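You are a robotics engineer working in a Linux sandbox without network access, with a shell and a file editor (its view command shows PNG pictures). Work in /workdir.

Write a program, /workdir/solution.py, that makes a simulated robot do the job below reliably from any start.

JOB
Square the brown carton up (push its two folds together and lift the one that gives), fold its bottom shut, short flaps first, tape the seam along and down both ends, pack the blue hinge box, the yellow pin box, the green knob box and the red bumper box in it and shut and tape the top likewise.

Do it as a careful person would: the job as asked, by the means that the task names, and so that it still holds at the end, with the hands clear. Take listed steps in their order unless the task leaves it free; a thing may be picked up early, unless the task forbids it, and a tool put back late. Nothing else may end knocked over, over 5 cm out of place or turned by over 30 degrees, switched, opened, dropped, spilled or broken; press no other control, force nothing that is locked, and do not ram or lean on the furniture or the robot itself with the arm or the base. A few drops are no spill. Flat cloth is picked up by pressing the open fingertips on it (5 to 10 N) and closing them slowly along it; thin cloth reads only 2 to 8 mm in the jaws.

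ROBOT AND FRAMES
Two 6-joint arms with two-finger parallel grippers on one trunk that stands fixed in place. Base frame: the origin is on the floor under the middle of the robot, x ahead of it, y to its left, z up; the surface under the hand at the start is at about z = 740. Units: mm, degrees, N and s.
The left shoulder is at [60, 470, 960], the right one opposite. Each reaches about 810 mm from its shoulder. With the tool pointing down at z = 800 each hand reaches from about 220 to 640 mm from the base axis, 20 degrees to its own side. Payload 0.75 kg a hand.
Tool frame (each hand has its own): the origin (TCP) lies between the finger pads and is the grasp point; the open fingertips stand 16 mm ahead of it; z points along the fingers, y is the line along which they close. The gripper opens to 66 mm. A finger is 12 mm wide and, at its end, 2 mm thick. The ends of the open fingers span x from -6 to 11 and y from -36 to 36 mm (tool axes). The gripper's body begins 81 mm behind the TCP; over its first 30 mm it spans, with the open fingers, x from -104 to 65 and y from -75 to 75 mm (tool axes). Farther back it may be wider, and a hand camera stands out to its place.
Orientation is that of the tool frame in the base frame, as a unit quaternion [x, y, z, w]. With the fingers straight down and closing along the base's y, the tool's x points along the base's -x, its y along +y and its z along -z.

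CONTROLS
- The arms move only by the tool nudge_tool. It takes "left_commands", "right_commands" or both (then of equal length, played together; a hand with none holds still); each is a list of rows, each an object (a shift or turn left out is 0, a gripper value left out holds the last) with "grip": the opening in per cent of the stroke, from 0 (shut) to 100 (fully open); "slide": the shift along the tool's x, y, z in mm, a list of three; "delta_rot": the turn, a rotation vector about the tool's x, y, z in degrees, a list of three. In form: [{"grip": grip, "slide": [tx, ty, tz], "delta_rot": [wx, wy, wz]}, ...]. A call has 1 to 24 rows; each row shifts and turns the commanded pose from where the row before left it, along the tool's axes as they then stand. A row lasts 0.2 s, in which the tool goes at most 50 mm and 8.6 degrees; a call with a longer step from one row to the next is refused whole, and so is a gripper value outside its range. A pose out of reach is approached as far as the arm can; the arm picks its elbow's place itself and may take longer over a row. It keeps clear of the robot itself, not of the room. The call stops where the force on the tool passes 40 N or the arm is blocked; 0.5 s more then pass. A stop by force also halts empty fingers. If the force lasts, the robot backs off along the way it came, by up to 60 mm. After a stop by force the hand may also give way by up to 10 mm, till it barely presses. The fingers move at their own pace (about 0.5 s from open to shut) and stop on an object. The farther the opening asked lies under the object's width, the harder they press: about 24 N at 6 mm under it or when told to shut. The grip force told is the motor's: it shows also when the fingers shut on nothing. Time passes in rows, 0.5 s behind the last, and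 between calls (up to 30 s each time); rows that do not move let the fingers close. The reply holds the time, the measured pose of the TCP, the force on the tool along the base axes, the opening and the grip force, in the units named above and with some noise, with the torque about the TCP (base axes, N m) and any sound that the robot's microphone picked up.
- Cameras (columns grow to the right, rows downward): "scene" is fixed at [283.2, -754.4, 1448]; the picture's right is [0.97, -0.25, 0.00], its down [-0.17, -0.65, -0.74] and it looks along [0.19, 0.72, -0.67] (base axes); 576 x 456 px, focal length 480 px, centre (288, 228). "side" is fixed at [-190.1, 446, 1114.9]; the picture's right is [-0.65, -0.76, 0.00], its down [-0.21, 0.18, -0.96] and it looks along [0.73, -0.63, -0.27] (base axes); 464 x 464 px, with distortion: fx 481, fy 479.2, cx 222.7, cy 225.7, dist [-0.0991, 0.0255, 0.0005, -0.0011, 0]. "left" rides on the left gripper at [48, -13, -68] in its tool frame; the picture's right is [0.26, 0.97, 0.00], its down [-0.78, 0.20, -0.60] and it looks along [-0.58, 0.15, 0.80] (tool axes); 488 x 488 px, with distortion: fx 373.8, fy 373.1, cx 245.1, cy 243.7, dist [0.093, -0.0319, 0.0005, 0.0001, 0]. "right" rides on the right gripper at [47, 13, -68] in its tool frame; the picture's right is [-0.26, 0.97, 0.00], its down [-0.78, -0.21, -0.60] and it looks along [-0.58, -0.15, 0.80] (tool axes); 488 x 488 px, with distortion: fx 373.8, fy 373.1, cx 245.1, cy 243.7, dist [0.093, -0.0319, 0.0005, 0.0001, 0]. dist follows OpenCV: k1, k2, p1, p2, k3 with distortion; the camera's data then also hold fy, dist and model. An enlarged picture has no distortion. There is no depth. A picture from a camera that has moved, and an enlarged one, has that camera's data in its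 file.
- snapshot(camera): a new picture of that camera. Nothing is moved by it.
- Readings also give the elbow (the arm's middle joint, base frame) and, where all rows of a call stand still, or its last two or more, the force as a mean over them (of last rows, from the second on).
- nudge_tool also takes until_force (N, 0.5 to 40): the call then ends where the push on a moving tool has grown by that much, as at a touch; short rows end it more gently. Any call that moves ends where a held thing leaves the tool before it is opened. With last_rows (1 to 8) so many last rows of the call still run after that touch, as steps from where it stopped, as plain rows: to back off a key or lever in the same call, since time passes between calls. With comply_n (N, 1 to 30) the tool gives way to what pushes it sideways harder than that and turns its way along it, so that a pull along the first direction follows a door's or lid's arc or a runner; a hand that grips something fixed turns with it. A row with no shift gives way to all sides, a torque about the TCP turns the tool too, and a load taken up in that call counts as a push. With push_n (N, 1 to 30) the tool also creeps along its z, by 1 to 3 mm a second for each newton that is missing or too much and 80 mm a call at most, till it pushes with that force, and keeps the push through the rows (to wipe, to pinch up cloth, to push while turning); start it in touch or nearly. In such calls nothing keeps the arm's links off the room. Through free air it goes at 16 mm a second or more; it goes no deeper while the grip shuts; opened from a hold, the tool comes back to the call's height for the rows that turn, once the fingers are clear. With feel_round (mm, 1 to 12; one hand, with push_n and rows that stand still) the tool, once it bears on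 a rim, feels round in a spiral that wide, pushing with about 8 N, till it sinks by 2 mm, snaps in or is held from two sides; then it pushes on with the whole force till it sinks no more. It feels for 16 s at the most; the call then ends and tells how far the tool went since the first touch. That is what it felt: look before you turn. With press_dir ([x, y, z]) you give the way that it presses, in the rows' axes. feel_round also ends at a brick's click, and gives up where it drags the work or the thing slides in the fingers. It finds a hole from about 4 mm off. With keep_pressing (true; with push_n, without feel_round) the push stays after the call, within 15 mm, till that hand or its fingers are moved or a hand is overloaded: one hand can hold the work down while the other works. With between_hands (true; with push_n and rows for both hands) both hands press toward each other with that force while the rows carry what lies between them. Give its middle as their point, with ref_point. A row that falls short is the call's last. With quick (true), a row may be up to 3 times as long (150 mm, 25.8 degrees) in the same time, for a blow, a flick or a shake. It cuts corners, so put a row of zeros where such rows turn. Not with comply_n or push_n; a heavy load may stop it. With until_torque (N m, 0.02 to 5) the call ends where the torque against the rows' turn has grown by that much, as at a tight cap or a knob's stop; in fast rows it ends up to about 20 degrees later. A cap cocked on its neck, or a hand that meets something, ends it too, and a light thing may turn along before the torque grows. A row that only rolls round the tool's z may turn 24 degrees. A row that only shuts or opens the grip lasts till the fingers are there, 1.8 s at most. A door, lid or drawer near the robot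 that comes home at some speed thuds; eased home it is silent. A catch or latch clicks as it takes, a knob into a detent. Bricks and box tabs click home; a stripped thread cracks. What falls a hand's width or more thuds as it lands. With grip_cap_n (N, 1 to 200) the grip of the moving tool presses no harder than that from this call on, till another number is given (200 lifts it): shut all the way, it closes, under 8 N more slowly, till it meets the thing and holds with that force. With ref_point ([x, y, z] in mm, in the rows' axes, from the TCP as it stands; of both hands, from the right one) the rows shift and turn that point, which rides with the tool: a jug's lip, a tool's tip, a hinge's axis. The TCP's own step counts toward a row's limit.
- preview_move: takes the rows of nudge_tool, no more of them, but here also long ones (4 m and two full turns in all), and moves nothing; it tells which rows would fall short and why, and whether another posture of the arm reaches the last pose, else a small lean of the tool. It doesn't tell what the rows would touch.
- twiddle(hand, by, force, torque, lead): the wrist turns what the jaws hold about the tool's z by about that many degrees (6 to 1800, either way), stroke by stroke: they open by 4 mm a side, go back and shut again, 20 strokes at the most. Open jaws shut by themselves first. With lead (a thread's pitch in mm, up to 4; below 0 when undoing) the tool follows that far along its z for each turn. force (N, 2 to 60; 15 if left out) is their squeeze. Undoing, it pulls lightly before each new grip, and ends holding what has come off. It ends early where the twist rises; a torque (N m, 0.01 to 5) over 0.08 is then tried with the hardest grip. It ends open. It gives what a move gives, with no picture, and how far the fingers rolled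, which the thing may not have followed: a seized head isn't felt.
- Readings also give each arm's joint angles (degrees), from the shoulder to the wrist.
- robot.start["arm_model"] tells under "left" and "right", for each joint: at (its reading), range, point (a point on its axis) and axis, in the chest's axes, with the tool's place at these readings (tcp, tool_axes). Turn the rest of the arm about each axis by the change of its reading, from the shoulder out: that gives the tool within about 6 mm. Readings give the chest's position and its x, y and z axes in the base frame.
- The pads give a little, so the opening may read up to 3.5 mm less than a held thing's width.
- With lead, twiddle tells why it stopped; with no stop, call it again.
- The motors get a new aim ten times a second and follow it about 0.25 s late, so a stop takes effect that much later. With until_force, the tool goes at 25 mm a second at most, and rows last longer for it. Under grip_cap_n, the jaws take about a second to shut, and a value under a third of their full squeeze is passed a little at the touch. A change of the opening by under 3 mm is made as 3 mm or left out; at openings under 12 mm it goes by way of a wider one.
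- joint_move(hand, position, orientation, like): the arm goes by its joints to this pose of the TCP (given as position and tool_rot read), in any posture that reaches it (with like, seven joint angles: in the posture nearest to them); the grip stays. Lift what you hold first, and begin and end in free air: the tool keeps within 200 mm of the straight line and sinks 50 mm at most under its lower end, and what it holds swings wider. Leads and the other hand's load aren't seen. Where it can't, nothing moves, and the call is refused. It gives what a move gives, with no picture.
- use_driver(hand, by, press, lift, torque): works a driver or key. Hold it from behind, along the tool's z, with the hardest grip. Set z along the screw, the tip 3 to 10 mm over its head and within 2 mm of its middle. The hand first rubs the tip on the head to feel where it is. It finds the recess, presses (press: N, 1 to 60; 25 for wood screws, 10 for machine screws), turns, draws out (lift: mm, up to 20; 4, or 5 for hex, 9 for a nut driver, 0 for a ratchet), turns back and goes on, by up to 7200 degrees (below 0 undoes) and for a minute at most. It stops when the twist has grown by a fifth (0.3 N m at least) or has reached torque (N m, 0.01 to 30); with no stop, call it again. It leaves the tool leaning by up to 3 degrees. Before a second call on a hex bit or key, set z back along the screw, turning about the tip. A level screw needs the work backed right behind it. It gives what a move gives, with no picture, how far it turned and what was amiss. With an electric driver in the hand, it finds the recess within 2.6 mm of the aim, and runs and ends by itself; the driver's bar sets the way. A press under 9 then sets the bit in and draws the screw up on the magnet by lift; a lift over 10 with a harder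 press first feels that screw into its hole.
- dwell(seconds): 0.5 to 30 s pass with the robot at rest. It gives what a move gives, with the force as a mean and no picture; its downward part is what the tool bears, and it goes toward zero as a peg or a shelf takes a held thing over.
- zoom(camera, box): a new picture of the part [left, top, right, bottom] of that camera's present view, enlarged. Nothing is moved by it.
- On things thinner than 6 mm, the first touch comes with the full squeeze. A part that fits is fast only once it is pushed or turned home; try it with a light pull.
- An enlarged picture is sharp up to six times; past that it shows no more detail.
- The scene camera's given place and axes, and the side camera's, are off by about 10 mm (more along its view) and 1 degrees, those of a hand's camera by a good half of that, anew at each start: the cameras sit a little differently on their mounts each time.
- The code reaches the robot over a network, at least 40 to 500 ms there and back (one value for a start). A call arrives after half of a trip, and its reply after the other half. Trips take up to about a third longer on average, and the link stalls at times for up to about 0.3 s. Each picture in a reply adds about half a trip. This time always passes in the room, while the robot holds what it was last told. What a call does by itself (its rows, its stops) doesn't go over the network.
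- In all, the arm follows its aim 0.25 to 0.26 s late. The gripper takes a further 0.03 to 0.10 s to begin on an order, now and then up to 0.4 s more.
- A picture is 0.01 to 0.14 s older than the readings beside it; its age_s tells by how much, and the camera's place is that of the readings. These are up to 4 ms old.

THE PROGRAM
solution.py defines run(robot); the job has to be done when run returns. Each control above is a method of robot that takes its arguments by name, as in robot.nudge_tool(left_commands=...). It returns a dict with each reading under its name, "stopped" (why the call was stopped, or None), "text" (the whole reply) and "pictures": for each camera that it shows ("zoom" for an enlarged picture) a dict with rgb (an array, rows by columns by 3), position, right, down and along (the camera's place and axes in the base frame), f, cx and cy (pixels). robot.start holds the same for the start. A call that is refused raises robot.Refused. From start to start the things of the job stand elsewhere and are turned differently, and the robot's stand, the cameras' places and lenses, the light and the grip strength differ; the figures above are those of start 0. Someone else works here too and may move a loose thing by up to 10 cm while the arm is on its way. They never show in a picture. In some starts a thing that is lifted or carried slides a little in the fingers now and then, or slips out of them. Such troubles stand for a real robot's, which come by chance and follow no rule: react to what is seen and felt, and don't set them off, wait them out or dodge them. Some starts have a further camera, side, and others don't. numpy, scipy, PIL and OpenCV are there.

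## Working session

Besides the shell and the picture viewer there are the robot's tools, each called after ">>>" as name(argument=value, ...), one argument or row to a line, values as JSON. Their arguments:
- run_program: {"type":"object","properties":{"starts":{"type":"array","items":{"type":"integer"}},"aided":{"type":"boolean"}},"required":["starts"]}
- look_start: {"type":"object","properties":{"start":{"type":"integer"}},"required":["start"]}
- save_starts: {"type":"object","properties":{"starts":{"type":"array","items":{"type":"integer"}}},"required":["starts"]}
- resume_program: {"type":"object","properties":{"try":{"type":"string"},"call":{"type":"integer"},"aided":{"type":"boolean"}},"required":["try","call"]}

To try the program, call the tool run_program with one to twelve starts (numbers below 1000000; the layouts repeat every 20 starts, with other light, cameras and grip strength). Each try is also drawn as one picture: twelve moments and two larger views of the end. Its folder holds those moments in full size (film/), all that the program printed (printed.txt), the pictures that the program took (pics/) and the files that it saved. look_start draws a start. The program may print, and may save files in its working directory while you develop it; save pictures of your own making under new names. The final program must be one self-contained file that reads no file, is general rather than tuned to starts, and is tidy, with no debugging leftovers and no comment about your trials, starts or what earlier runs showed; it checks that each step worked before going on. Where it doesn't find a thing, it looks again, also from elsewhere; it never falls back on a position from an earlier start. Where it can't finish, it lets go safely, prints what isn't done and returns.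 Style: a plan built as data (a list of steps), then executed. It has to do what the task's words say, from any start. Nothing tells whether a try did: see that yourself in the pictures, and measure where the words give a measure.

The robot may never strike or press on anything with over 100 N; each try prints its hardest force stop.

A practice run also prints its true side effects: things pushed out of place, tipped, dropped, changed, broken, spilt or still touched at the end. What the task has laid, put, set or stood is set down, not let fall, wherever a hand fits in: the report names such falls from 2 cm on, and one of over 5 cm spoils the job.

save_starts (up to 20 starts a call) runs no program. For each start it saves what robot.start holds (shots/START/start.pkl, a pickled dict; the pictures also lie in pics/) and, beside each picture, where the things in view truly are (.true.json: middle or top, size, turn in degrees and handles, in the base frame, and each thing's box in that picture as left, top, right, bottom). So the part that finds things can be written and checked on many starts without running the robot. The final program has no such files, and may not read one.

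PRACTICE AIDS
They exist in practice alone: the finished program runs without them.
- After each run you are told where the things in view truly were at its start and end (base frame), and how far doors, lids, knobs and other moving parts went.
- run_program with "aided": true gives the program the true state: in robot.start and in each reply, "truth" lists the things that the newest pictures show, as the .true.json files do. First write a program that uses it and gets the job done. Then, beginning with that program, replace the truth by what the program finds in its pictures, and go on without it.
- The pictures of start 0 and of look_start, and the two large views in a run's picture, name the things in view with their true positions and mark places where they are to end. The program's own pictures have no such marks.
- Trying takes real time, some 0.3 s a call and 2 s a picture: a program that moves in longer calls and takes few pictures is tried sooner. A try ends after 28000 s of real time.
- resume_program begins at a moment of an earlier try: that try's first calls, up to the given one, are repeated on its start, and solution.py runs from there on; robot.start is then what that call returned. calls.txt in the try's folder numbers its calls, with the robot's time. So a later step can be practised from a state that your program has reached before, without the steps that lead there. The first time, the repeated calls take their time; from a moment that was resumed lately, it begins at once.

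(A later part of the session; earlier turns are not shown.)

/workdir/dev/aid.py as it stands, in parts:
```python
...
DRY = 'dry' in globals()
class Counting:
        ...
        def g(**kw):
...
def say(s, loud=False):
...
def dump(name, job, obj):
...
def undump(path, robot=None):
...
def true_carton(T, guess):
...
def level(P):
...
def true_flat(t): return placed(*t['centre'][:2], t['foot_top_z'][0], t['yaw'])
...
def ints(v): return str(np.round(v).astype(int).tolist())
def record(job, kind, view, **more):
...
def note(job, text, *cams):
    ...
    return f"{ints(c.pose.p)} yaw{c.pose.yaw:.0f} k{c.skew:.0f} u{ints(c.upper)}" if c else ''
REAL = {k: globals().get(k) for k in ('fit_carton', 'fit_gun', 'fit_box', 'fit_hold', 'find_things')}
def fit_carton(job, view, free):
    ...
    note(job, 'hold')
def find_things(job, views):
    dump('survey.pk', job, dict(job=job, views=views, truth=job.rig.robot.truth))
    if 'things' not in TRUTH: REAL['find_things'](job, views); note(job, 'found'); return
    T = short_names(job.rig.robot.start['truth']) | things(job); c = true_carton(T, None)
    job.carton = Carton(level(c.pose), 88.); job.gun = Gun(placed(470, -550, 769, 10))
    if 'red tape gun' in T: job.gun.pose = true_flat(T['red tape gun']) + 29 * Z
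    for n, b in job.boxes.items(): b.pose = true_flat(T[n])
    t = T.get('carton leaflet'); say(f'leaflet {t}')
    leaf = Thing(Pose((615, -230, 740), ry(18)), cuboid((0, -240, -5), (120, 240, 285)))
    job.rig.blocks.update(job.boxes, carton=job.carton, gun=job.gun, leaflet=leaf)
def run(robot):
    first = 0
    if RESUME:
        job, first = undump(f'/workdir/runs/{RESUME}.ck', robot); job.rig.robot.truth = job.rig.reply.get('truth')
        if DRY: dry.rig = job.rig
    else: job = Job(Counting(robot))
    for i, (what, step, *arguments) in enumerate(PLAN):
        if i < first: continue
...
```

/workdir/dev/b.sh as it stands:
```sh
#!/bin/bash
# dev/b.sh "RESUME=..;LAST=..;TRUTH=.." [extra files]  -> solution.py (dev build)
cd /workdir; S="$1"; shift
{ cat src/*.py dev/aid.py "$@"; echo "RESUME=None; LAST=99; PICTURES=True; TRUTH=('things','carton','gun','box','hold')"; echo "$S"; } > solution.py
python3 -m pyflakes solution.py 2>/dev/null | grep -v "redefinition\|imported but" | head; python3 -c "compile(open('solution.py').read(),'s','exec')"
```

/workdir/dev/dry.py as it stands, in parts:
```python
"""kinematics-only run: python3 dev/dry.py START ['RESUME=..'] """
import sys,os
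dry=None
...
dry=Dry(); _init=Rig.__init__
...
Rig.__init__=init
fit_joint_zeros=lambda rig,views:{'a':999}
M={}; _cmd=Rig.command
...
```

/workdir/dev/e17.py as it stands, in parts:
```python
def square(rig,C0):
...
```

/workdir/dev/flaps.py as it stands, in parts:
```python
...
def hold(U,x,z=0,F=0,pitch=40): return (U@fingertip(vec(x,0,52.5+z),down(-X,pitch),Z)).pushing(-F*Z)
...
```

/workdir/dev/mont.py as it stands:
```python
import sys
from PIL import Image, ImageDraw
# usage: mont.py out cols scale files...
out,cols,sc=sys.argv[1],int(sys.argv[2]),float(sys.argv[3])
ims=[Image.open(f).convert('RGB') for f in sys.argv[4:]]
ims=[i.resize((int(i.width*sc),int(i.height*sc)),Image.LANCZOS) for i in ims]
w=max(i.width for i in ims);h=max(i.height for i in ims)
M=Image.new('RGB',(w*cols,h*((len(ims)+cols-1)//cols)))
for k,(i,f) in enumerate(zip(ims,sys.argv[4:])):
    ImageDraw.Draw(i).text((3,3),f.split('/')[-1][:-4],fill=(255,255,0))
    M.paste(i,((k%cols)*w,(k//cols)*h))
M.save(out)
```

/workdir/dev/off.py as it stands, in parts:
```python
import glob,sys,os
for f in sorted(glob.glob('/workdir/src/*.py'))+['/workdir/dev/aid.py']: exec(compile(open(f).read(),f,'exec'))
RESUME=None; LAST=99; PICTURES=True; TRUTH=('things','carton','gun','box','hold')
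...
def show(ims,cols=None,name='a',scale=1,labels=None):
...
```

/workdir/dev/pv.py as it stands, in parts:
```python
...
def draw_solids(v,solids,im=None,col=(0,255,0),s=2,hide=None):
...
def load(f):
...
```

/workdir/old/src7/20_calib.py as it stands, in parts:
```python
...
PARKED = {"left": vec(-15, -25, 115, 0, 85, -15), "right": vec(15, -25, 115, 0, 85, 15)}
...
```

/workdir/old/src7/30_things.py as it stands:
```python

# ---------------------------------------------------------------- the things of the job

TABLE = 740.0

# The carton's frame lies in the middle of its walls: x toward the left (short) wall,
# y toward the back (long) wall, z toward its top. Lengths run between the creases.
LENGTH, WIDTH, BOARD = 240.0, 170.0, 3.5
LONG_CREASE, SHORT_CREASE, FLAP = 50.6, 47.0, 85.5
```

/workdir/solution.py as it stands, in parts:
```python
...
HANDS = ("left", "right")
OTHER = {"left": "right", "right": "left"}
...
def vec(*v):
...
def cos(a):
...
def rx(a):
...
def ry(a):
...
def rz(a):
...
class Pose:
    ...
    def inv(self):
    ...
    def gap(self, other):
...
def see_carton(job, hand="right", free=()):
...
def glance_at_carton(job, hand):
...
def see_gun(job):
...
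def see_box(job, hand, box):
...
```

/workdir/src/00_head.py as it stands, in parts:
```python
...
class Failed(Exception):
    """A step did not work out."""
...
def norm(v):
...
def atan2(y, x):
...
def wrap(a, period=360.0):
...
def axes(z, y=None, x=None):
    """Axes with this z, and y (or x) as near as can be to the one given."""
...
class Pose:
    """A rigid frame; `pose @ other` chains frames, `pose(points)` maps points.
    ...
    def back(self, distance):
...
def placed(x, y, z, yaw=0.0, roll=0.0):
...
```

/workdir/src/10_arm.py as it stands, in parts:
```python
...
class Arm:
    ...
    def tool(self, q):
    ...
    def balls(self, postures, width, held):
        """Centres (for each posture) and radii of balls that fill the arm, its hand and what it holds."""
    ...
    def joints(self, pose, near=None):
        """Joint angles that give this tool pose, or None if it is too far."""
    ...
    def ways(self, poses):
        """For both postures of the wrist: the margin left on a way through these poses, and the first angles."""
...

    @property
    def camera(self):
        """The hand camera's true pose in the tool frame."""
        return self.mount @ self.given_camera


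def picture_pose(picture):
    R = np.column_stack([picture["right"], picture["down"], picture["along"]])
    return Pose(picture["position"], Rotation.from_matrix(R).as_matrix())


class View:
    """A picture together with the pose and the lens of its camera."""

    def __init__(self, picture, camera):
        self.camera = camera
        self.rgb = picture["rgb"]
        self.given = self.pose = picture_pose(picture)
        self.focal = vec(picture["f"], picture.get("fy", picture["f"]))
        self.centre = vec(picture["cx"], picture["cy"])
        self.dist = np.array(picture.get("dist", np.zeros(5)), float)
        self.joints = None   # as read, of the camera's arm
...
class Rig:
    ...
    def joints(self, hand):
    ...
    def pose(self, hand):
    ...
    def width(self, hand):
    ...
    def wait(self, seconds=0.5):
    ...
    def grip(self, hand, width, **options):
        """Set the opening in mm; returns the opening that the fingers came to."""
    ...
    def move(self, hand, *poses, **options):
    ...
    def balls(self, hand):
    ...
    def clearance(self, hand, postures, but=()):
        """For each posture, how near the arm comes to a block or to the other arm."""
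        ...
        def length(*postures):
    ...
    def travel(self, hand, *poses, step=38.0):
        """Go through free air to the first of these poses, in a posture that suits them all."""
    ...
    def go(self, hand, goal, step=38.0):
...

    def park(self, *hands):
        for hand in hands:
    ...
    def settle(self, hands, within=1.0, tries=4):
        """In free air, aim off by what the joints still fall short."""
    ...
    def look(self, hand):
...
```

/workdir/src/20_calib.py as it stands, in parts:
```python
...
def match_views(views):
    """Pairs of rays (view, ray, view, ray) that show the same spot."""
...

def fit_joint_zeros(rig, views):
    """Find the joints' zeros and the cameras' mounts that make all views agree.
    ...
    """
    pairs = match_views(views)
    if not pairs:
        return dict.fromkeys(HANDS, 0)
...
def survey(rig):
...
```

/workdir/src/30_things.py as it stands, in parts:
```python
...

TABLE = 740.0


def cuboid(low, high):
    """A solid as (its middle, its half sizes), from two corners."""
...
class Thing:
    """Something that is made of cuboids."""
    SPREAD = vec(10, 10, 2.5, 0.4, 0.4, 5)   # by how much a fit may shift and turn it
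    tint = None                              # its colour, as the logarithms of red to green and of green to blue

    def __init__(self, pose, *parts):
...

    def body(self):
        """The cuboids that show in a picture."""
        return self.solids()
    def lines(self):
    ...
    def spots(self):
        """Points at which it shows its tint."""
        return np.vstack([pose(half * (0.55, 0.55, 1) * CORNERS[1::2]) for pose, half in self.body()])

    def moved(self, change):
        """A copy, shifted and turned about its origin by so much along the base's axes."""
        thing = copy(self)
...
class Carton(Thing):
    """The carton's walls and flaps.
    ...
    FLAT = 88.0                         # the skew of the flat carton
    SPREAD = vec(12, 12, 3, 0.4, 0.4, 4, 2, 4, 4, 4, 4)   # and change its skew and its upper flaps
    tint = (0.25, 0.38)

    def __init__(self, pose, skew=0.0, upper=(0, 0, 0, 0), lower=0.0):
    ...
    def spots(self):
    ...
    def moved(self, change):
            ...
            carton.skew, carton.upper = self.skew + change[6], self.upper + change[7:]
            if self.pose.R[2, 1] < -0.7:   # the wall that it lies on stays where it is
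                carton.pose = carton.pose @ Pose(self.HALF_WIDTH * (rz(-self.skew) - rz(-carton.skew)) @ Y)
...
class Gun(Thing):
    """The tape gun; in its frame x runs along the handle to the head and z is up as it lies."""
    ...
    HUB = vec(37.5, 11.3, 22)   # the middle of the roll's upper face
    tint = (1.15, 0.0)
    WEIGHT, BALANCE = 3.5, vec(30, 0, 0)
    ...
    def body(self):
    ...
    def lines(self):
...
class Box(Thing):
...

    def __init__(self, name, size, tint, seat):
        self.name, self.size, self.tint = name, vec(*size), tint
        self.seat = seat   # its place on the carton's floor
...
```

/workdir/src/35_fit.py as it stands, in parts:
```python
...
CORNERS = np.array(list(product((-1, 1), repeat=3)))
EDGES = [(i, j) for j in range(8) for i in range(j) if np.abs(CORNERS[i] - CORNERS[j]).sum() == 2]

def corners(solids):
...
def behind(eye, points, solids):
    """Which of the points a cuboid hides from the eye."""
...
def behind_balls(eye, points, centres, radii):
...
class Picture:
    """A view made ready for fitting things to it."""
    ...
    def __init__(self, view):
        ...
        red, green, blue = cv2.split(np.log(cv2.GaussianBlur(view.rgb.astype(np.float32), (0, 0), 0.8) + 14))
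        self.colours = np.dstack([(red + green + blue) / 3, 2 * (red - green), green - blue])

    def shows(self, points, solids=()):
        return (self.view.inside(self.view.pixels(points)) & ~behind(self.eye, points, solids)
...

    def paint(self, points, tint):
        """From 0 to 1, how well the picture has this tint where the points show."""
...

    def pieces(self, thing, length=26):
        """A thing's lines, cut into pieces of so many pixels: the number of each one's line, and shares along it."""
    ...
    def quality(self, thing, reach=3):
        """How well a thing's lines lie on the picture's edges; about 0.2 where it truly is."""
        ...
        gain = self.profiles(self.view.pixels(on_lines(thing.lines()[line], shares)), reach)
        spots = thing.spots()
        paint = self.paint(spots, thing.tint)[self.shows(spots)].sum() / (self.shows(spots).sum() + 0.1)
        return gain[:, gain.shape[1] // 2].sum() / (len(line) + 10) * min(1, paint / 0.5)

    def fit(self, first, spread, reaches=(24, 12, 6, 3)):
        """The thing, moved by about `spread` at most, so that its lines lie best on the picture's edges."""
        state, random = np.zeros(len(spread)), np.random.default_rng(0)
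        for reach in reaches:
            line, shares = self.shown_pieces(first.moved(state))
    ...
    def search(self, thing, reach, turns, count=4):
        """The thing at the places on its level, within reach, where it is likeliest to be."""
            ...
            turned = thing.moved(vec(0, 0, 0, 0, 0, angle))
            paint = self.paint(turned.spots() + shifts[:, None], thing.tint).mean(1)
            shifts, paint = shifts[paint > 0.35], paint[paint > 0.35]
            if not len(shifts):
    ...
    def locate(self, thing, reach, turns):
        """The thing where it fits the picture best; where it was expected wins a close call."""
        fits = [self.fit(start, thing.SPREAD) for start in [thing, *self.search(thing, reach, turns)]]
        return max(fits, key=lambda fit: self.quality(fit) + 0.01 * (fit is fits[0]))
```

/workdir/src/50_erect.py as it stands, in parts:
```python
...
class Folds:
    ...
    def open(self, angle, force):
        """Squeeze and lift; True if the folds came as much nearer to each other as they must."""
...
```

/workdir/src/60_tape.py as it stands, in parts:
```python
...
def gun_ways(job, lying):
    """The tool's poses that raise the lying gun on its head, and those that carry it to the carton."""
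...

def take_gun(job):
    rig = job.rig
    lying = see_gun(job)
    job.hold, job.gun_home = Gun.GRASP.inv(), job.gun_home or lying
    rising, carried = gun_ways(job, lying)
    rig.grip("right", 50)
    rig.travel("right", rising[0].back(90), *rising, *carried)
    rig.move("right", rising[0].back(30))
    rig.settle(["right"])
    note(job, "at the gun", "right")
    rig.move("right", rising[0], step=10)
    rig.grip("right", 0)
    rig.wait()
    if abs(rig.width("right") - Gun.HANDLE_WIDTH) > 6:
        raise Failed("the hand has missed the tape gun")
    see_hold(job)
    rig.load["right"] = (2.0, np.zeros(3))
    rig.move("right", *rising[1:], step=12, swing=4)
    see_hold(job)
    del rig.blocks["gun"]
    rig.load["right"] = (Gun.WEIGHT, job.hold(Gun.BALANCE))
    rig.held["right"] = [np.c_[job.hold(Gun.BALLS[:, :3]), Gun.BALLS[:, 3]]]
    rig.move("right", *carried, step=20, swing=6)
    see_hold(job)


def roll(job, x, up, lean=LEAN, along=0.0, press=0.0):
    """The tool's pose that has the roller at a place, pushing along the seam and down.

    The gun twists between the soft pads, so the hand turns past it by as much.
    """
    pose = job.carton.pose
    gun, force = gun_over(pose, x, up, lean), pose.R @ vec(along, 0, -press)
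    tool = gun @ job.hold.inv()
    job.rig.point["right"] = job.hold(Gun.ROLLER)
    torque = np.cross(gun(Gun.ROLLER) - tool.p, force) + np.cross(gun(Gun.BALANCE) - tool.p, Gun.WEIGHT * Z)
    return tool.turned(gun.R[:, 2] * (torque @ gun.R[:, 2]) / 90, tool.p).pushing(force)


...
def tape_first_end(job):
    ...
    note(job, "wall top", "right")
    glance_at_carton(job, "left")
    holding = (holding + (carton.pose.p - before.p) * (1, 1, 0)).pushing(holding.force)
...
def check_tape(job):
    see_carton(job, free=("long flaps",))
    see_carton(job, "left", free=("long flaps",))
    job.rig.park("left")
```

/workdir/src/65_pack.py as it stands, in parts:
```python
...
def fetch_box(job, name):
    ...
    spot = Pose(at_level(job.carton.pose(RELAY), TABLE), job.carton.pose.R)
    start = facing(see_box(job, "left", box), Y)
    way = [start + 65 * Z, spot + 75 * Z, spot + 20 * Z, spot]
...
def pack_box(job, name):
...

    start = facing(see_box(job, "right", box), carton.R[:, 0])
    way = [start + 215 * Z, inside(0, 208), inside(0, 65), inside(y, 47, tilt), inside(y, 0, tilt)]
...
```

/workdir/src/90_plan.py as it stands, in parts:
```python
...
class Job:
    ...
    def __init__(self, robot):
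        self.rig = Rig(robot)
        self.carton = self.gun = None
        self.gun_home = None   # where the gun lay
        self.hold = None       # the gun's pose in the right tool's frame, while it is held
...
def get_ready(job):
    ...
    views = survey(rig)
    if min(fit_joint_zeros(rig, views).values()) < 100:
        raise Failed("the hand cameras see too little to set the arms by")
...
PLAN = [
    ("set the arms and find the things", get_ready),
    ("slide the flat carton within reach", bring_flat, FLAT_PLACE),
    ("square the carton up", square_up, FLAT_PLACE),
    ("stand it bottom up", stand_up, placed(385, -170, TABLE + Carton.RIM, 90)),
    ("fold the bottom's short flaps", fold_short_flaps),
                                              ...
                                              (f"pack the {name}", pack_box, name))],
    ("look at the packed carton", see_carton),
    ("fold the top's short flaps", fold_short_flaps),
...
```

```bash
cd /workdir; python3 - <<'EOF'
p='/workdir/src/35_fit.py'; s=open(p).read()
a=s.index('    def paint(self'); b=s.index('    def pieces(self')
s=s[:a]+'''    def painted(self, points, tint):
        """Whether the picture has this tint where the points show."""
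        pixels = self.view.pixels(points)
        inside = self.view.inside(pixels)
        columns, rows = np.moveaxis((pixels * inside[..., None]).round().astype(int), -1, 0)
        return inside & (self.tints[rows, columns] == list(TINTS).index(tint))

'''+s[b:]
s=s.replace('''2 * (red - green), green - blue])
''','''2 * (red - green), green - blue])
        self.tints = np.argmin([np.hypot(red - green - a, green - blue - b) for a, b in TINTS.values()], axis=0)
''')
s=s.replace('''        spots = thing.spots()
        paint = self.paint(spots, thing.tint)[self.shows(spots)].sum() / (self.shows(spots).sum() + 0.1)
        return gain[:, gain.shape[1] // 2].sum() / (len(line) + 10) * min(1, paint / 0.5)''','''        spots = thing.spots()[self.shows(thing.spots())]
        paint = self.painted(spots, thing.tint).sum() / (len(spots) + 0.1)
        return gain[:, gain.shape[1] // 2].sum() / (len(line) + 10) * min(1, paint / 0.35)''')
s=s.replace('self.paint(turned','self.painted(turned').replace("shifts, paint = shifts[paint > 0.35], paint[paint > 0.35]","shifts, paint = shifts[paint > 0.3], np.minimum(paint[paint > 0.3], 0.6)")
s=s.replace('self.fit(start, thing.SPREAD)','self.fit(start)').replace('def fit(self, first, spread, reaches','def fit(self, first, reaches').replace('''moved by about `spread` at most, so''','''moved a little so''').replace('''        state, random = np.zeros(len(spread)), np.random.default_rng(0)
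''','''        spread = first.spread()
        state, random = np.zeros(len(spread)), np.random.default_rng(0)
''')
s=s.replace('''        return max(fits, key=lambda fit: self.quality(fit) + 0.01 * (fit is fits[0]))
''','''        return self.polish(max(fits, key=lambda fit: self.quality(fit) + 0.01 * (fit is fits[0])))

    def polish(self, thing):
        """Edges that run close together can hold a fit, so it is also tried from a little to each side."""
        starts = [thing.moved(np.r_[shift, 0, 0, 0]) for shift in (0 * X, 4 * X, -4 * X, 4 * Y, -4 * Y)]
        return max([thing] + [self.fit(start, (5, 3)) for start in starts], key=self.quality)
''')
s=s.replace('''EDGES = [''','''# Colours, as the logarithms of red to green and of green to blue.
TINTS = {"brown": (0.24, 0.42), "grey": (0.02, 0.0), "red": (0.68, 0.14), "yellow": (0.24, 1.1),
         "green": (-0.25, 0.27), "blue": (-0.25, -0.18), "tape": (0.45, 0.76)}
EDGES = [''')
open(p,'w').write(s)
p='/workdir/src/30_things.py'; s=open(p).read()
s=s.replace('''    SPREAD = vec(10, 10, 2.5, 0.4, 0.4, 5)   # by how much a fit may shift and turn it
    tint = None                              # its colour, as the logarithms of red to green and of green to blue
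''','''    tint = None
''').replace('''    SPREAD = vec(12, 12, 3, 0.4, 0.4, 4, 2, 4, 4, 4, 4)   # and change its skew and its upper flaps
    tint = (0.25, 0.38)''','''    tint = "brown"''').replace('tint = (1.15, 0.0)','tint = "red"')
s=s.replace('''        return np.vstack([pose(half * (0.55, 0.55, 1) * CORNERS[1::2]) for pose, half in self.body()])
''','''        return np.vstack([pose(half * list(product((-0.6, 0, 0.6), (-0.6, 0, 0.6), [1]))) for pose, half in self.body()])

    def spread(self):
        """By about how much a fit may change it, in the terms of `moved`."""
        return vec(10, 10, 2.5, 0.4, 0.4, 5)
''').replace('''    def moved(self, change):
        carton''','''    def spread(self):
        return np.r_[super().spread(), 0.6 if self.skew > 80 else 2, np.where(self.upper > 10, 4, 1)]

    def moved(self, change):
        """The change may go on with that of the skew and those of the upper flaps."""
        carton''')
s=s.replace('''name, size, tint, seat):
        self.name, self.size, self.tint = name, vec(*size), tint''','''name, size, seat):
        self.name, self.size, self.tint = name, vec(*size), name.split()[0]''')
import re
s=re.sub(r'(\(\d+, \d+, \d+\)), \([-\d.]+, [-\d.]+\), \(',r'\1, (',s)
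open(p,'w').write(s)
EOF
sed -n '/^class Box/,$p' src/30_things.py; cat src/40_see.py | sed -n 1,20p
```

```text
class Box(Thing):
    """One of the boxes to pack; its frame lies in the middle of its underside, x along its length."""

    def __init__(self, name, size, seat):
        self.name, self.size, self.tint = name, vec(*size), name.split()[0]
        self.seat = seat   # its place on the carton's floor
        super().__init__(Pose(), (Pose(size[2] / 2 * Z), self.size / 2))


BOXES = [("blue hinge box", (95, 50, 40), (30, -32)),
         ("yellow pin box", (70, 45, 30), (-62, 32)),
         ("green knob box", (80, 45, 40), (28, 32)),
         ("red bumper box", (70, 45, 25), (-62, -32))]
BOARD = TABLE + 9   # the top of the board that they wait on

FURNITURE = {"table": Thing(Pose(), cuboid((255, -900, 0), (1100, 400, TABLE))),
             "stand": Thing(Pose(), cuboid((-400, -330, 0), (185, 330, 840)))}


# ---------------------------------------------------------------- seeing

def viewpoints(rig, hand, points, distance, but=(), steep=60):
    """Postures from which a hand's camera has a free view of these points, the handiest first."""
    arm, target, postures, costs = rig.arms[hand], points.mean(0), [], []
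    for bearing, height, roll in product(range(0, 360, 30), (-15, 0, 15), range(0, 360, 45)):
        along = -rz(bearing) @ ry(-min(steep + height, 85)) @ X
        camera = Pose(target - distance * along, axes(along, y=-Z) @ rz(roll) @ rx(-10))
        for room, q in arm.ways([camera @ arm.camera.inv()]):
            if room > 8 and abs(q[4]) > 15:
                postures.append(q)
                costs.append(np.abs(q - rig.joints(hand)) @ (2, 1, 1, 0.5, 0.5, 0.4) + 3 * abs(height))
    found = []
    for q, cost, room in zip(postures, costs, rig.clearance(hand, postures) if postures else []):
        if room > 35:
            eye = (arm.tool(q) @ arm.camera).p
            hidden = behind_balls(eye, points, *rig.balls(OTHER[hand])) | behind(eye, points, rig.solids(but))
            found.append((cost + 1000 * hidden.mean(), q))
```

```bash
cd /workdir; cat > src/40_see.py <<'EOF'


# ---------------------------------------------------------------- looking

def viewpoints(rig, hand, points, distance, but):
    """Postures from which a hand's camera has a free view of these points, the handiest first."""
    arm, target, postures, costs = rig.arms[hand], points.mean(0), [], []
    for bearing, slope, roll in product(range(0, 360, 30), (50, 65, 80), range(0, 360, 45)):
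        along = -rz(bearing) @ ry(-slope) @ X
        camera = Pose(target - distance * along, axes(along, y=-Z) @ rz(roll) @ rx(-9))
        for room, q in arm.ways([camera @ arm.camera.inv()]):
            if room > 8 and abs(q[4]) > 15:
                postures.append(q)
                costs.append(np.abs(q - rig.joints(hand)) @ (2, 1, 1, 0.5, 0.5, 0.4) + 3 * abs(slope - 65))
    found, solids, other = [], rig.solids(but), rig.balls(OTHER[hand])
    for q, cost, room in zip(postures, costs, rig.clearance(hand, postures) if postures else []):
        if room > 35:
            eye = (arm.tool(q) @ arm.camera).p
            found.append((cost + 1000 * (behind_balls(eye, points, *other) | behind(eye, points, solids)).mean(), q))
    return [q for _, q in sorted(found, key=lambda pair: pair[0])]


def look_at(rig, hand, points, eyes, but=()):
    """A picture of these points, taken well away from the `eyes` so far, or None if there is no such place."""
    distance = max(280, 2.1 * np.linalg.norm(points - points.mean(0), axis=1).max())
    if rig.width(hand) < 60:
        rig.grip(hand, 66)
    for q in viewpoints(rig, hand, points, distance, but):
        eye = (rig.arms[hand].tool(q) @ rig.arms[hand].camera).p
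        if all(norm(eye - other) > distance / 3 for other in eyes):
            eyes.append(eye)
            rig.go(hand, q)
            rig.wait()
            return Picture(rig.look(hand))
    return None


def recognise(picture, thing, around=None):
    """Update a thing from a picture; it is sought near where it was, or widely around a spot. True if seen."""
    if around is None:
        found = picture.locate(thing, 114, range(-30, 31, 5))
    else:
        found = picture.locate(thing.moved(np.r_[(around - thing.pose.p)[:2], 0, 0, 0, 0]), 240, thing.turns)
    if picture.quality(found) < thing.plain:
        return False
    vars(thing).update(vars(found))
    thing.rest()
    return True


def find(job, things, hands=HANDS):
    """Look over the table, part by part and from new sides each round, till all these things are seen."""
    rig = job.rig
    parts = [(hand, vec(450, y, TABLE), []) for hand, y in (("left", 130), ("right", -220), ("right", -560))]
    for _, (hand, spot, eyes) in product(range(3), parts):
        picture = hand in hands and look_at(rig, hand, spot + CORNERS * (160, 160, 0), eyes)
        if picture:
            things = [thing for thing in things if not recognise(picture, thing, spot)]
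            if hand == "left":
                rig.park(hand)
        if not things:
            return
    raise Failed(f"the {things[0].name} is nowhere to be seen")


def see(job, thing, hand="right"):
    """Look at a thing from up to three sides, and then for it all over; returns its pose."""
    eyes = []
    for _ in range(3):
        picture = look_at(job.rig, hand, corners(thing.solids()), eyes, but=(thing.name,))
        if picture and recognise(picture, thing):
            return thing.pose
    find(job, [thing], [h for h in HANDS if h == hand or job.rig.parked(h)])
    return thing.pose


def glance(job, thing, hand):
    """Look at a thing from where the hand is; True if it is seen."""
    return recognise(Picture(job.rig.look(hand)), thing)


def standing_board(spots):
    """The room that the instruction board takes, from the spots that were matched above the table."""
    spots = spots[(spots[:, 2] > TABLE + 70) & (np.abs(spots - (700, -230, 900)) < (400, 600, 250)).all(1)]
    if len(spots) < 30:
        return Thing(Pose())
    for _ in range(5):
        middle, (_, _, R) = spots.mean(0), np.linalg.svd(spots - spots.mean(0), full_matrices=False)
        off = np.abs((spots - middle) @ R[2])
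        spots = spots[off < max(8, 2 * off.mean())]
    R = axes(R[2], x=-Z)
    low, high = np.percentile((spots - middle) @ R, (0.5, 99.5), axis=0)
    return Thing(Pose(middle, R), cuboid(low - (35, 35, 6), high + (130, 35, 6)))


def see_hold(job):
    fit_hold(job, job.rig.look("right"))
    return job.hold
EOF
python3 - <<'EOF'
import re
def sub(p,*pairs):
    s=open(p).read()
    for a,b in pairs:
        assert a in s,(p,a); s=s.replace(a,b)
    open(p,'w').write(s)
sub('src/35_fit.py',('''        fits = [self.fit(start) for start in [thing, *self.search(thing, reach, turns)]]
        return self.polish(max(fits, key=lambda fit: self.quality(fit) + 0.01 * (fit is fits[0])))
''','''        fits = [self.bend(self.fit(thing))] + [self.fit(start) for start in self.search(thing, reach, turns)]
        best = max(fits, key=lambda fit: self.quality(fit) + 0.01 * (fit is fits[0]))
        return self.polish(best if best is fits[0] else self.bend(best))

    def bend(self, thing):
        """Try each of the thing's hinges through its whole range."""
        for hinge in thing.hinges():
            bent = self.fit(max(thing.bent(hinge), key=lambda other: self.quality(other, 6)), (8, 3))
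            if self.quality(bent) > self.quality(thing) + 0.012:
                thing = bent
        return thing
'''))
sub('src/30_things.py',('''    tint = None
''','''    name = tint = None
    turns = range(0, 360, 8)   # in which it is sought when it is lost
    plain = 0.15               # how well it must fit a picture to count as seen
'''),('''    def moved(self, change):
        """A copy''','''    def hinges(self):
        return []

    def moved(self, change):
        """A copy'''),
('''    tint = "brown"''','''    name, tint, turns, plain = "carton", "brown", range(-48, 49, 6), 0.125'''),
('''    def spread(self):
        return np.r_''','''    @property
    def lying(self):
        return self.pose.R[2, 1] < -0.7

    def rest(self):
        """Take the small tilts out that a fit leaves, and set it on the table."""
        self.skew = self.FLAT if self.skew > 84 else self.skew
        self.upper = np.where(self.upper > 10, self.upper, 0)
        height = self.CARD + self.HALF_WIDTH * cos(self.skew) if self.lying else self.LID if self.lower else self.RIM
        self.pose = placed(*self.pose.p[:2], TABLE + height, self.pose.yaw, -90 * self.lying)

    def hinges(self):
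        """By their places in a change; a taped end keeps it square."""
        return [6] * (not self.lower and self.upper.max() < 10) + [7, 9, 8, 10] * (not self.lying)

    def bent(self, hinge):
        now, angles = np.r_[self.skew, self.upper][hinge - 6], range(-30, 90, 2) if hinge == 6 else range(0, 94, 3)
        return [self.moved((angle - now) * (np.arange(11) == hinge)) for angle in angles]

    def spread(self):
        return np.r_'''),
('''if self.pose.R[2, 1] < -0.7:   # the''','''if self.lying:   # the'''),
('''    tint = "red"
''','''    name, tint = "tape gun", "red"
'''),
('''    def body(self):
        middle, half = cuboid((-151''','''    def rest(self):
        self.pose = placed(*self.pose.p[:2], TABLE + self.HEIGHT, self.pose.yaw)

    def body(self):
        middle, half = cuboid((-151'''),
('''        super().__init__(Pose(), (Pose(size[2] / 2 * Z), self.size / 2))
''','''        super().__init__(Pose(BOARD * Z), (Pose(size[2] / 2 * Z), self.size / 2))

    def spread(self):
        return vec(8, 8, 4, 0.4, 0.4, 6)

    def rest(self):
        x, y, z = self.pose.p
        self.pose = placed(x, y, min((TABLE, BOARD), key=lambda level: abs(level - z)), self.pose.yaw)
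'''),
('''x along its length."""
''','''x along its length."""
    turns = range(0, 180, 10)
'''),
('''BOARD = TABLE + 9   # the top of the board that they wait on
''',''),('''TABLE = 740.0
''','''TABLE = 740.0
BOARD = TABLE + 9   # the top of the board that the boxes wait on
'''))
sub('src/10_arm.py',('''    def park(self, *hands):''','''    def parked(self, hand):
        return norm(self.joints(hand) - self.PARKED[hand]) < 10

    def park(self, *hands):'''))
sub('src/20_calib.py',('''def fit_joint_zeros(rig, views):''','''def matched_spots(views, pairs):
    """Where the matched rays meet, of those that do so well and at a wide angle."""
    spots = []
    for i, a, j, b in pairs:
        a, b, base = views[i].pose.R @ a, views[j].pose.R @ b, views[j].pose.p - views[i].pose.p
        (along_a, along_b), miss, *_ = np.linalg.lstsq(np.c_[a, -b], base, rcond=None)
        if a @ b < cos(8) and min(along_a, along_b) > 100 and miss < 4:
            spots.append(views[i].pose.p + along_a * a)
    return np.reshape(spots, (-1, 3))


def fit_joint_zeros(rig, views, pairs):'''),('''    pairs = match_views(views)
    if not pairs:''','''    if not pairs:'''))
for p in ('src/50_erect.py','src/55_shut.py','src/60_tape.py','src/65_pack.py'):
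    s=open(p).read()
    s=re.sub(r'see_carton\(job(, free=\([^)]*\))?\)','see(job, job.carton)',s)
    s=s.replace('see_carton(job, "left", free=("long flaps",))','see(job, job.carton, "left")').replace('see_gun(job)','see(job, job.gun)').replace('glance_at_carton(job, "left")','glance(job, carton, "left")')
    s=s.replace('see_box(job, "left", box)','see(job, box, "left")').replace('see_box(job, "right", box)','see(job, box)').replace('rig.blocks["gun"]','rig.blocks[Gun.name]')
    open(p,'w').write(s)
sub('src/90_plan.py',('''        self.carton = self.gun = None
''','''        self.carton = Carton(placed(0, 0, TABLE + 6.5, 90, -90), Carton.FLAT)
        self.gun = Gun(Pose((TABLE + Gun.HEIGHT) * Z))
'''),('''    if min(fit_joint_zeros(rig, views).values()) < 100:''','''    pairs = match_views(views)
    if min(fit_joint_zeros(rig, views, pairs).values()) < 100:'''),('''    find_things(job, views)
''','''    rig.blocks["board"] = standing_board(matched_spots(views, pairs))
    things = [job.carton, job.gun, *job.boxes.values()]
    find(job, things)
    rig.blocks.update({thing.name: thing for thing in things})
    job.gun_home = job.gun.pose


def look_at_carton(job):
    see(job, job.carton)
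'''),('("look at the packed carton", see_carton)','("look at the packed carton", look_at_carton)'))
sub('src/60_tape.py',('job.hold, job.gun_home = Gun.GRASP.inv(), job.gun_home or lying','job.hold, job.gun_home = Gun.GRASP.inv(), lying'))
sub('src/90_plan.py',('''    job.gun_home = job.gun.pose
''',''))
s=open('dev/aid.py').read()
a=s.index('REAL = {'); b=s.index('def run(robot)')
s=s[:a]+'''REAL = {k: globals().get(k) for k in ('recognise', 'fit_hold', 'fit_joint_zeros', 'standing_board')}
JOB = []
def true_pose(job, thing):
    T = things(job)
    if thing.name == 'carton':
        c = true_carton(T, thing); return c and c.pose
    t = T.get('red tape gun' if thing.name == 'tape gun' else thing.name)
    return t and true_flat(t) + 29 * Z * (thing.name == 'tape gun')
def recognise(picture, thing, around=None):
    job = JOB[0]
    if DRY:
        if around is not None: thing.pose = level(true_pose(job, thing) or placed(470, -560, 769, 5))
        return True
    record(job, thing.name.split()[0], picture.view, thing=thing, around=around); before = thing.pose; t = time.time()
    ok = REAL['recognise'](picture, thing, around); P = true_pose(job, thing)
    if not ok and around is not None: return ok
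    s = f'#{job.rig.robot.n} saw {thing.name.split()[0]} {ok} q{picture.quality(picture.polish(thing)):.2f} at{ints(thing.pose.p)} {thing.pose.yaw:.0f}'
    if around is None: s += f' moved{ints((thing.pose.p - before.p)[:2])} {wrap(thing.pose.yaw - before.yaw):.0f}'
    if P: s += f' err{ints(thing.pose.p - P.p)} {wrap(thing.pose.yaw - P.yaw, 180):.1f}'
    if P and thing.name == 'carton': c = true_carton(things(job), thing); s += f' k{thing.skew:.0f}/{c.skew:.0f} u{ints(thing.upper)}/{ints(c.upper)}'
    say(s); return ok
def fit_hold(job, view):
    if DRY: return
    record(job, 'hold', view)
    if REAL['fit_hold']: ok = REAL['fit_hold'](job, view); g = job.hold.inv(); say(f"   saw hold {ok} {ints(g.p)} phi{atan2(-g.R[2, 2], g.R[0, 2]):.0f}")
    note(job, 'hold')
def fit_joint_zeros(rig, views, pairs):
    if DRY: return {'a': 999}
    n = REAL['fit_joint_zeros'](rig, views, pairs); dump('survey.pk', JOB[0], dict(job=JOB[0], views=views, pairs=pairs))
    say(f"   calibrated {n} {rig.arms['left'].zero} {rig.arms['right'].zero}"); return n
def standing_board(spots):
    if DRY: return Thing(Pose((615, -230, 740), ry(18)), cuboid((0, -240, -5), (120, 240, 285)))
    b = REAL['standing_board'](spots); c = corners(b.solids()) if b.parts else np.zeros((1, 3)); say(f'   board {ints(c.min(0))} {ints(c.max(0))}'); return b
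'''+s[b:]
s=s.replace('''    for i, (what, step, *arguments) in enumerate(PLAN):''','''    JOB[:] = [job]
    if 'gun' in job.rig.blocks: job.rig.blocks['tape gun'] = job.rig.blocks.pop('gun')
    for n, b in job.boxes.items(): b.tint = n.split()[0]
    for i, (what, step, *arguments) in enumerate(PLAN):''')
open('dev/aid.py','w').write(s)
s=open('dev/dry.py').read()
s=s.replace("fit_joint_zeros=lambda rig,views:{'a':999}","match_views=lambda views:[]")
open('dev/dry.py','w').write(s)
EOF
cat > tmp/a.py <<'EOF'
exec(open('/workdir/dev/pv.py').read())
r=undump('runs/073_start5/survey.pk'); V=r['views']; pairs=match_views(V); S=matched_spots(V,pairs); b=REAL['standing_board'](S); print(len(S),corners(b.solids()).round())
ims=[draw_solids(v,b.solids(),s=1) for v in V]
for f in sorted(glob.glob('runs/07[578]*/see_*carton.pk')):
    r,v,job,T=load(f); c=true_carton(T,job.carton); P=Picture(v); k=job.carton; k.parts=(); t=time.time(); u=k.upper.copy()
    ok=REAL['recognise'](P,k); print(f[5:8],f[-13:-10],ok,k.pose.p-c.pose.p,f'{k.pose.yaw-c.pose.yaw:.1f} {k.skew-c.skew:.1f}',u,k.upper,c.upper,f'{P.quality(k):.3f} {time.time()-t:.1f}s')
show(ims,4,scale=.7)
EOF
python3 tmp/a.py | sed 's/  */ /g'; python3 dev/dry.py 5 2>&1 | tail -3
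```

```text
2317 [[ 795. -429. 1018.]
 [ 817. -427. 1005.]
 [ 761. 43. 1018.]
 [ 784. 44. 1005.]
 [ 611. -442. 705.]
 [ 634. -441. 692.]
 [ 577. 29. 705.]
 [ 600. 31. 692.]]
35 put the tape gun back           r: n109 m27 s16 c26 ; 0s
36 check the top's tape            r: n8 m34 s44 c99 ; l: n30 m39 s43 c99 ; 0s
ran to the end 505 [406, -260, 747] yaw73 k-88 u[0, 90, 90, 0]Traceback (most recent call last):
  File "/workdir/tmp/a.py", line 6, in <module>
    ok=REAL['recognise'](P,k); print(f[5:8],f[-13:-10],ok,k.pose.p-c.pose.p,f'{k.pose.yaw-c.pose.yaw:.1f} {k.skew-c.skew:.1f}',u,k.upper,c.upper,f'{P.quality(k):.3f} {time.time()-t:.1f}s')
  File "/workdir/src/40_see.py", line 41, in recognise
    found = picture.locate(thing, 114, range(-30, 31, 5))
  File "/workdir/src/35_fit.py", line 170, in locate
    fits = [self.bend(self.fit(thing))] + [self.fit(start) for start in self.search(thing, reach, turns)]
            ~~~~~~~~~^^^^^^^^^^^^^^^^^
  File "/workdir/src/35_fit.py", line 176, in bend
    for hinge in thing.hinges():
                 ~~~~~~~~~~~~^^
  File "/workdir/src/30_things.py", line 108, in hinges
    return [6] * (not self.lower and self.upper.max() < 10) + [7, 9, 8, 10] * (not self.lying)
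           ~~~~^~~~~~~~~~~~~~~~~~~~~~~~~~~~~~~~~~~~~~~~~~~~
TypeError: can't multiply sequence by non-int of type 'numpy.bool'
```

```bash
cd /workdir; python3 - <<'EOF'
p='src/30_things.py'; s=open(p).read()
s=s.replace('''        return [6] * (not self.lower and self.upper.max() < 10) + [7, 9, 8, 10] * (not self.lying)''','''        return ([] if self.lower or self.upper.max() > 10 else [6]) + ([] if self.lying else [7, 9, 8, 10])''')
open(p,'w').write(s)
EOF
python3 tmp/a.py | sed 's/  */ /g' | tail -n +9
```

```text
075 092 True [-3.9 -1.6 -0.5] -0.7 0.0 [ 0.3 0. -0.1 0.4] [0. 0. 0. 0.] [ 0.3 0. -0.1 0.4] 0.151 2.2s
075 114 True [-3.3 -3.4 -0.1] -0.3 -0.3 [ 0.3 0. -0.1 0.4] [0. 0. 0. 0.] [ 0.3 0.8 -0.1 0.5] 0.073 2.0s
075 133 True [-2.1 -2.3 -0.2] -0.5 -0.0 [ 0.3 0.8 -0.1 0.5] [0. 0. 0. 0.] [ 0.3 0.9 -0.1 0.4] 0.153 4.2s
075 147 True [-1.2 -3.6 -0.2] -0.3 -0.3 [75. 0.9 75. 0.4] [74. 0. 73.7 0. ] [72.8 0.8 72.5 0.4] 0.187 3.2s
075 160 True [-0.8 -3.5 -0.1] -0.0 0.0 [72.8 0.8 72.5 0.4] [73.2 0. 76.1 0. ] [72.6 -0.6 72.5 0.4] 0.188 3.1s
075 201 True [ 54.3 -46.3 -0.2] 267.6 6.2 [90. 90. 90. 90.] [93.9 83. 0. 84.1] [72.7 -0.6 90.5 15.1] -0.017 4.2s
077 193 True [-4.1 -5.7 -0.2] -0.7 0.6 [90. -0.6 90. 90. ] [73.3 0. 59.7 0. ] [73.4 -0.6 86.8 14.1] 0.069 4.8s
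077 212 True [-72.5 58.2 -9.6] -0.2 5.7 [73.4 90. 86.8 14.1] [93.7 78.8 20.8 18.1] [74.7 -0.6 87.1 14.5] 0.081 4.5s
078 188 True [-1.6 -4.3 -0.2] -0.2 0.7 [90. -0.6 90. 90. ] [92.4 0. 91.7 88. ] [90. -0.9 90. 90.3] 0.204 3.2s
078 210 True [-1.9 -3.4 -0.2] -0.0 0.2 [90. 90. 90. 90.3] [91.6 92.7 91.5 89.4] [90. 90.3 90. 90.3] 0.214 2.8s
```

```bash
cd /workdir; cat > dev/ed.py <<'EOF'
def sub(p,*pairs):
    p='/workdir/'+p; s=open(p).read()
    for a,b in pairs:
        assert a in s,(p,a); s=s.replace(a,b)
    open(p,'w').write(s)
def between(p,a,b,new):
    p='/workdir/'+p; s=open(p).read(); i=s.index(a); j=s.index(b,i) if b else len(s); open(p,'w').write(s[:i]+new+s[j:])
EOF
python3 - <<'EOF'
exec(open('dev/ed.py').read())
between('src/40_see.py','def see(job','def glance','''def see(job, thing, hand="right"):
    """Look at a thing till a picture bears out what is known of it; returns its pose."""
    eyes = []
    for misses in (0, 1, 2, 3, 4):
        expected = thing.lines()
        picture = look_at(job.rig, hand, corners(thing.solids()), eyes, but=(thing.name,))
        if picture and recognise(picture, thing):
            if np.linalg.norm(thing.lines() - expected, axis=-1).max() < 35:
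                return thing.pose
        elif misses == 2:
            find(job, [thing], [h for h in HANDS if h == hand or job.rig.parked(h)])
            eyes = []
    raise Failed(f"the {thing.name} is not to be seen as it should be")


'''.replace('misses in (0, 1, 2, 3, 4)','attempt in range(5)').replace('misses == 2','attempt == 2'))
between('src/60_tape.py','def take_gun','def roll(','''def take_gun(job):
    rig, gun = job.rig, job.gun
    job.hold = Gun.GRASP.inv()
    see(job, gun)
    for _ in range(4):
        expected = gun.pose
        rising, carried = gun_ways(job, expected)
        rig.travel("right", rising[0].back(90), *rising, *carried)
        rig.wait()
        if not glance(job, gun, "right"):
            see(job, gun)
        if max(gun.pose.gap(expected)) < 8:
            break
    else:
        raise Failed("the tape gun does not keep still")
    job.gun_home = job.gun_home or gun.pose
    rising, carried = gun_ways(job, gun.pose)
    rig.grip("right", 50)
    rig.move("right", rising[0].back(30))
    rig.settle(["right"])
    note(job, "at the gun", "right")
    rig.move("right", rising[0], step=10)
    rig.grip("right", 0)
    rig.wait()
    if abs(rig.width("right") - Gun.HANDLE_WIDTH) > 6:
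        raise Failed("the hand has missed the tape gun")
    see_hold(job)
    rig.load["right"] = (2.0, np.zeros(3))
    rig.move("right", *rising[1:], step=12, swing=4)
    see_hold(job)
    del rig.blocks[Gun.name]
    rig.load["right"] = (Gun.WEIGHT, job.hold(Gun.BALANCE))
    rig.held["right"] = [np.c_[job.hold(Gun.BALLS[:, :3]), Gun.BALLS[:, 3]]]
    rig.move("right", *carried, step=20, swing=6)
    see_hold(job)


''')
EOF
python3 dev/dry.py 5 2>&1 | tail -2; dev/b.sh "RESUME='078_start5/09';LAST=10"
```

```text
36 check the top's tape            r: n8 m34 s44 c99 ; l: n30 m39 s43 c99 ; 0s
ran to the end 509 [406, -260, 747] yaw73 k-88 u[0, 90, 90, 0]
```

>>> resume_program(
  try="078_start5",
  call=211,
  aided=true,
)

```text
start 5: the program ran to its end; ended at 447 s after 22 calls; force stops 0; side effects: spares carton back bottom is still touched; spares carton front bottom is still touched; spares gun is still touched; picture: runs/079_start5/film.png
truly, at the start (base frame, mm): brown carton middle [431.0, -179.0, 742.0], turned -107.0 degrees; blue hinge box middle [412.0, 192.0, 769.0], turned -97.0 degrees; brown carton inside top [388.0, -166.0, 828.0], turned -107.0 degrees; yellow pin box middle [397.0, 78.0, 764.0], turned -97.0 degrees; green knob box middle [502.0, 181.0, 769.0], turned -97.0 degrees; red bumper box middle [487.0, 66.0, 761.0], turned -97.0 degrees; brown carton left bottom flap middle [356.0, -119.0, 749.0], turned to 0.0 degrees (shut 90.0, open 0.0); brown carton front bottom flap middle [341.0, -151.0, 742.0], turned to 0.0 degrees (shut 90.0, open 0.0); spares board middle [450.0, 132.0, 744.0], turned -97.0 degrees; brown carton left wall middle [441.0, -146.0, 749.0], turned to 2.0 degrees (shut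 90.0, open 0.0); brown carton back bottom flap middle [291.0, -314.0, 752.0], turned to 0.0 degrees (shut 90.0, open 0.0); brown carton back wall middle [381.0, -342.0, 752.0], turned to 178.0 degrees (shut 90.0, open 0.0); brown carton left top flap middle [527.0, -173.0, 749.0], turned to 0.0 degrees (shut 90.0, open 0.0); brown carton right bottom flap middle [284.0, -348.0, 745.0], turned to -0.0 degrees (shut 90.0, open 0.0); brown carton front top flap middle [521.0, -207.0, 742.0], turned to 0.0 degrees (shut 90.0, open 0.0); brown carton right wall middle [370.0, -375.0, 745.0], turned to 2.0 degrees (shut 90.0, open 0.0)
truly, at the end (base frame, mm): brown carton middle [320.0, -246.0, 876.0], turned -50.0 degrees; blue hinge box middle [412.0, 192.0, 769.0], turned -97.0 degrees; brown carton inside top [386.0, -190.0, 921.0], turned -50.0 degrees; yellow pin box middle [397.0, 78.0, 764.0], turned -97.0 degrees; green knob box middle [502.0, 181.0, 769.0], turned -97.0 degrees; red bumper box middle [487.0, 66.0, 761.0], turned -97.0 degrees; brown carton left bottom flap middle [336.0, -133.0, 923.0], turned to 90.0 degrees (shut 90.0, open 0.0); brown carton front bottom flap middle [353.0, -218.0, 927.0], turned to 90.3 degrees (shut 90.0, open 0.0); red tape gun middle [564.0, -392.0, 1015.0], turned -21.0 degrees; brown carton back bottom flap middle [423.0, -167.0, 927.0], turned to 90.3 degrees (shut 90.0, open 0.0); brown carton left wall middle [310.0, -99.0, 876.0], turned to 88.0 degrees (shut 90.0, open 0.0); brown carton back wall middle [456.0, -139.0, 876.0], turned to 92.0 degrees (shut 90.0, open 0.0); brown carton right bottom flap middle [440.0, -252.0, 923.0], turned to 90.0 degrees (shut 90.0, open 0.0); brown carton left top flap middle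 [310.0, -99.0, 786.0], turned to 0.0 degrees (shut 90.0, open 0.0); brown carton front top flap middle [322.0, -244.0, 783.0], turned to 3.4 degrees (shut 90.0, open 0.0); brown carton right wall middle [467.0, -286.0, 876.0], turned to 88.0 degrees (shut 90.0, open 0.0)
truly, parts that move: brown carton left bottom flap turns from 90 (shut) to 0 (open) degrees: 0 at the start, 0 to 93.9 on the way, 90 at the end; brown carton front bottom flap turns from 90 (shut) to 0 (open) degrees: 0 at the start, -0.9 to 90.3 on the way, 90.3 at the end; brown carton left wall turns from 90 (shut) to 0 (open) degrees: 2 at the start, 2 to 88 on the way, 88 at the end; brown carton back bottom flap turns from 90 (shut) to 0 (open) degrees: 0 at the start, -0.9 to 90.4 on the way, 90.3 at the end; brown carton back wall turns from 90 (shut) to 0 (open) degrees: 178 at the start, 92 to 178 on the way, 92 at the end; brown carton left top flap turns from 90 (shut) to 0 (open) degrees: 0 at the start, 0 to 0 on the way, 0 at the end; brown carton right bottom flap turns from 90 (shut) to 0 (open) degrees: -0 at the start, -0 to 93.8 on the way, 90 at the end; brown carton front top flap turns from 90 (shut) to 0 (open) degrees: 0 at the start, -1.6 to 7.5 on the way, 3.4 at the end
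ran to the end 233 [388, -192, 876] yaw130 k2 u[90, 90, 90, 90]
```

```bash
cd /workdir; cat $(ls -d runs/*/|tail -1)notes.txt | cut -c1-230;  python3 dev/mont.py tmp/m.png 4 0.8 $(ls $(ls -d runs/*/|tail -1)pics/*right.png | tail -8)
```

```text
== 9 take the tape gun
#214 saw tape True q0.29 at[471,-567,769] 0 moved[-4,-5] 0
#217 saw tape True q0.27 at[471,-568,769] 0 moved[0,-1] -0 err[-4,-6,0] 0.2
#221 at the gun Le[-1,0,1] f[1,-1,-20] w66 Re[0,0,-1] f[6,-4,-10] w50 | d[0,0,0] r[0,0,0] k2 u[90,90,90,90] | hold[-67,-21,21] phi45 tw0 roller[-467,94,-159] lean90
#226 hold Le[-1,0,1] f[1,-1,-19] w66 Re[0,-1,-1] f[-5,0,-1] w22 | d[0,0,0] r[0,0,0] k2 u[90,90,90,90] | hold[-47,-22,-1] phi45 tw-0 roller[-467,92,-159] lean90
#229 hold Le[-1,0,1] f[0,0,-19] w66 Re[2,-1,-3] f[-3,0,8] w22 | d[0,0,0] r[0,0,0] k2 u[90,90,90,90] | hold[-39,-13,0] phi45 tw1 roller[-290,153,-165] lean-18
#232 hold Le[-1,0,1] f[0,0,-19] w66 Re[2,-5,2] f[-3,0,0] w22 | d[0,0,0] r[0,0,0] k2 u[90,90,90,90] | hold[-37,-15,8] phi46 tw-0 roller[-219,-8,-57] lean1
-- 10.ck call 233 73s [388,-192,876] yaw130 k2 u[90,90,90,90]
```

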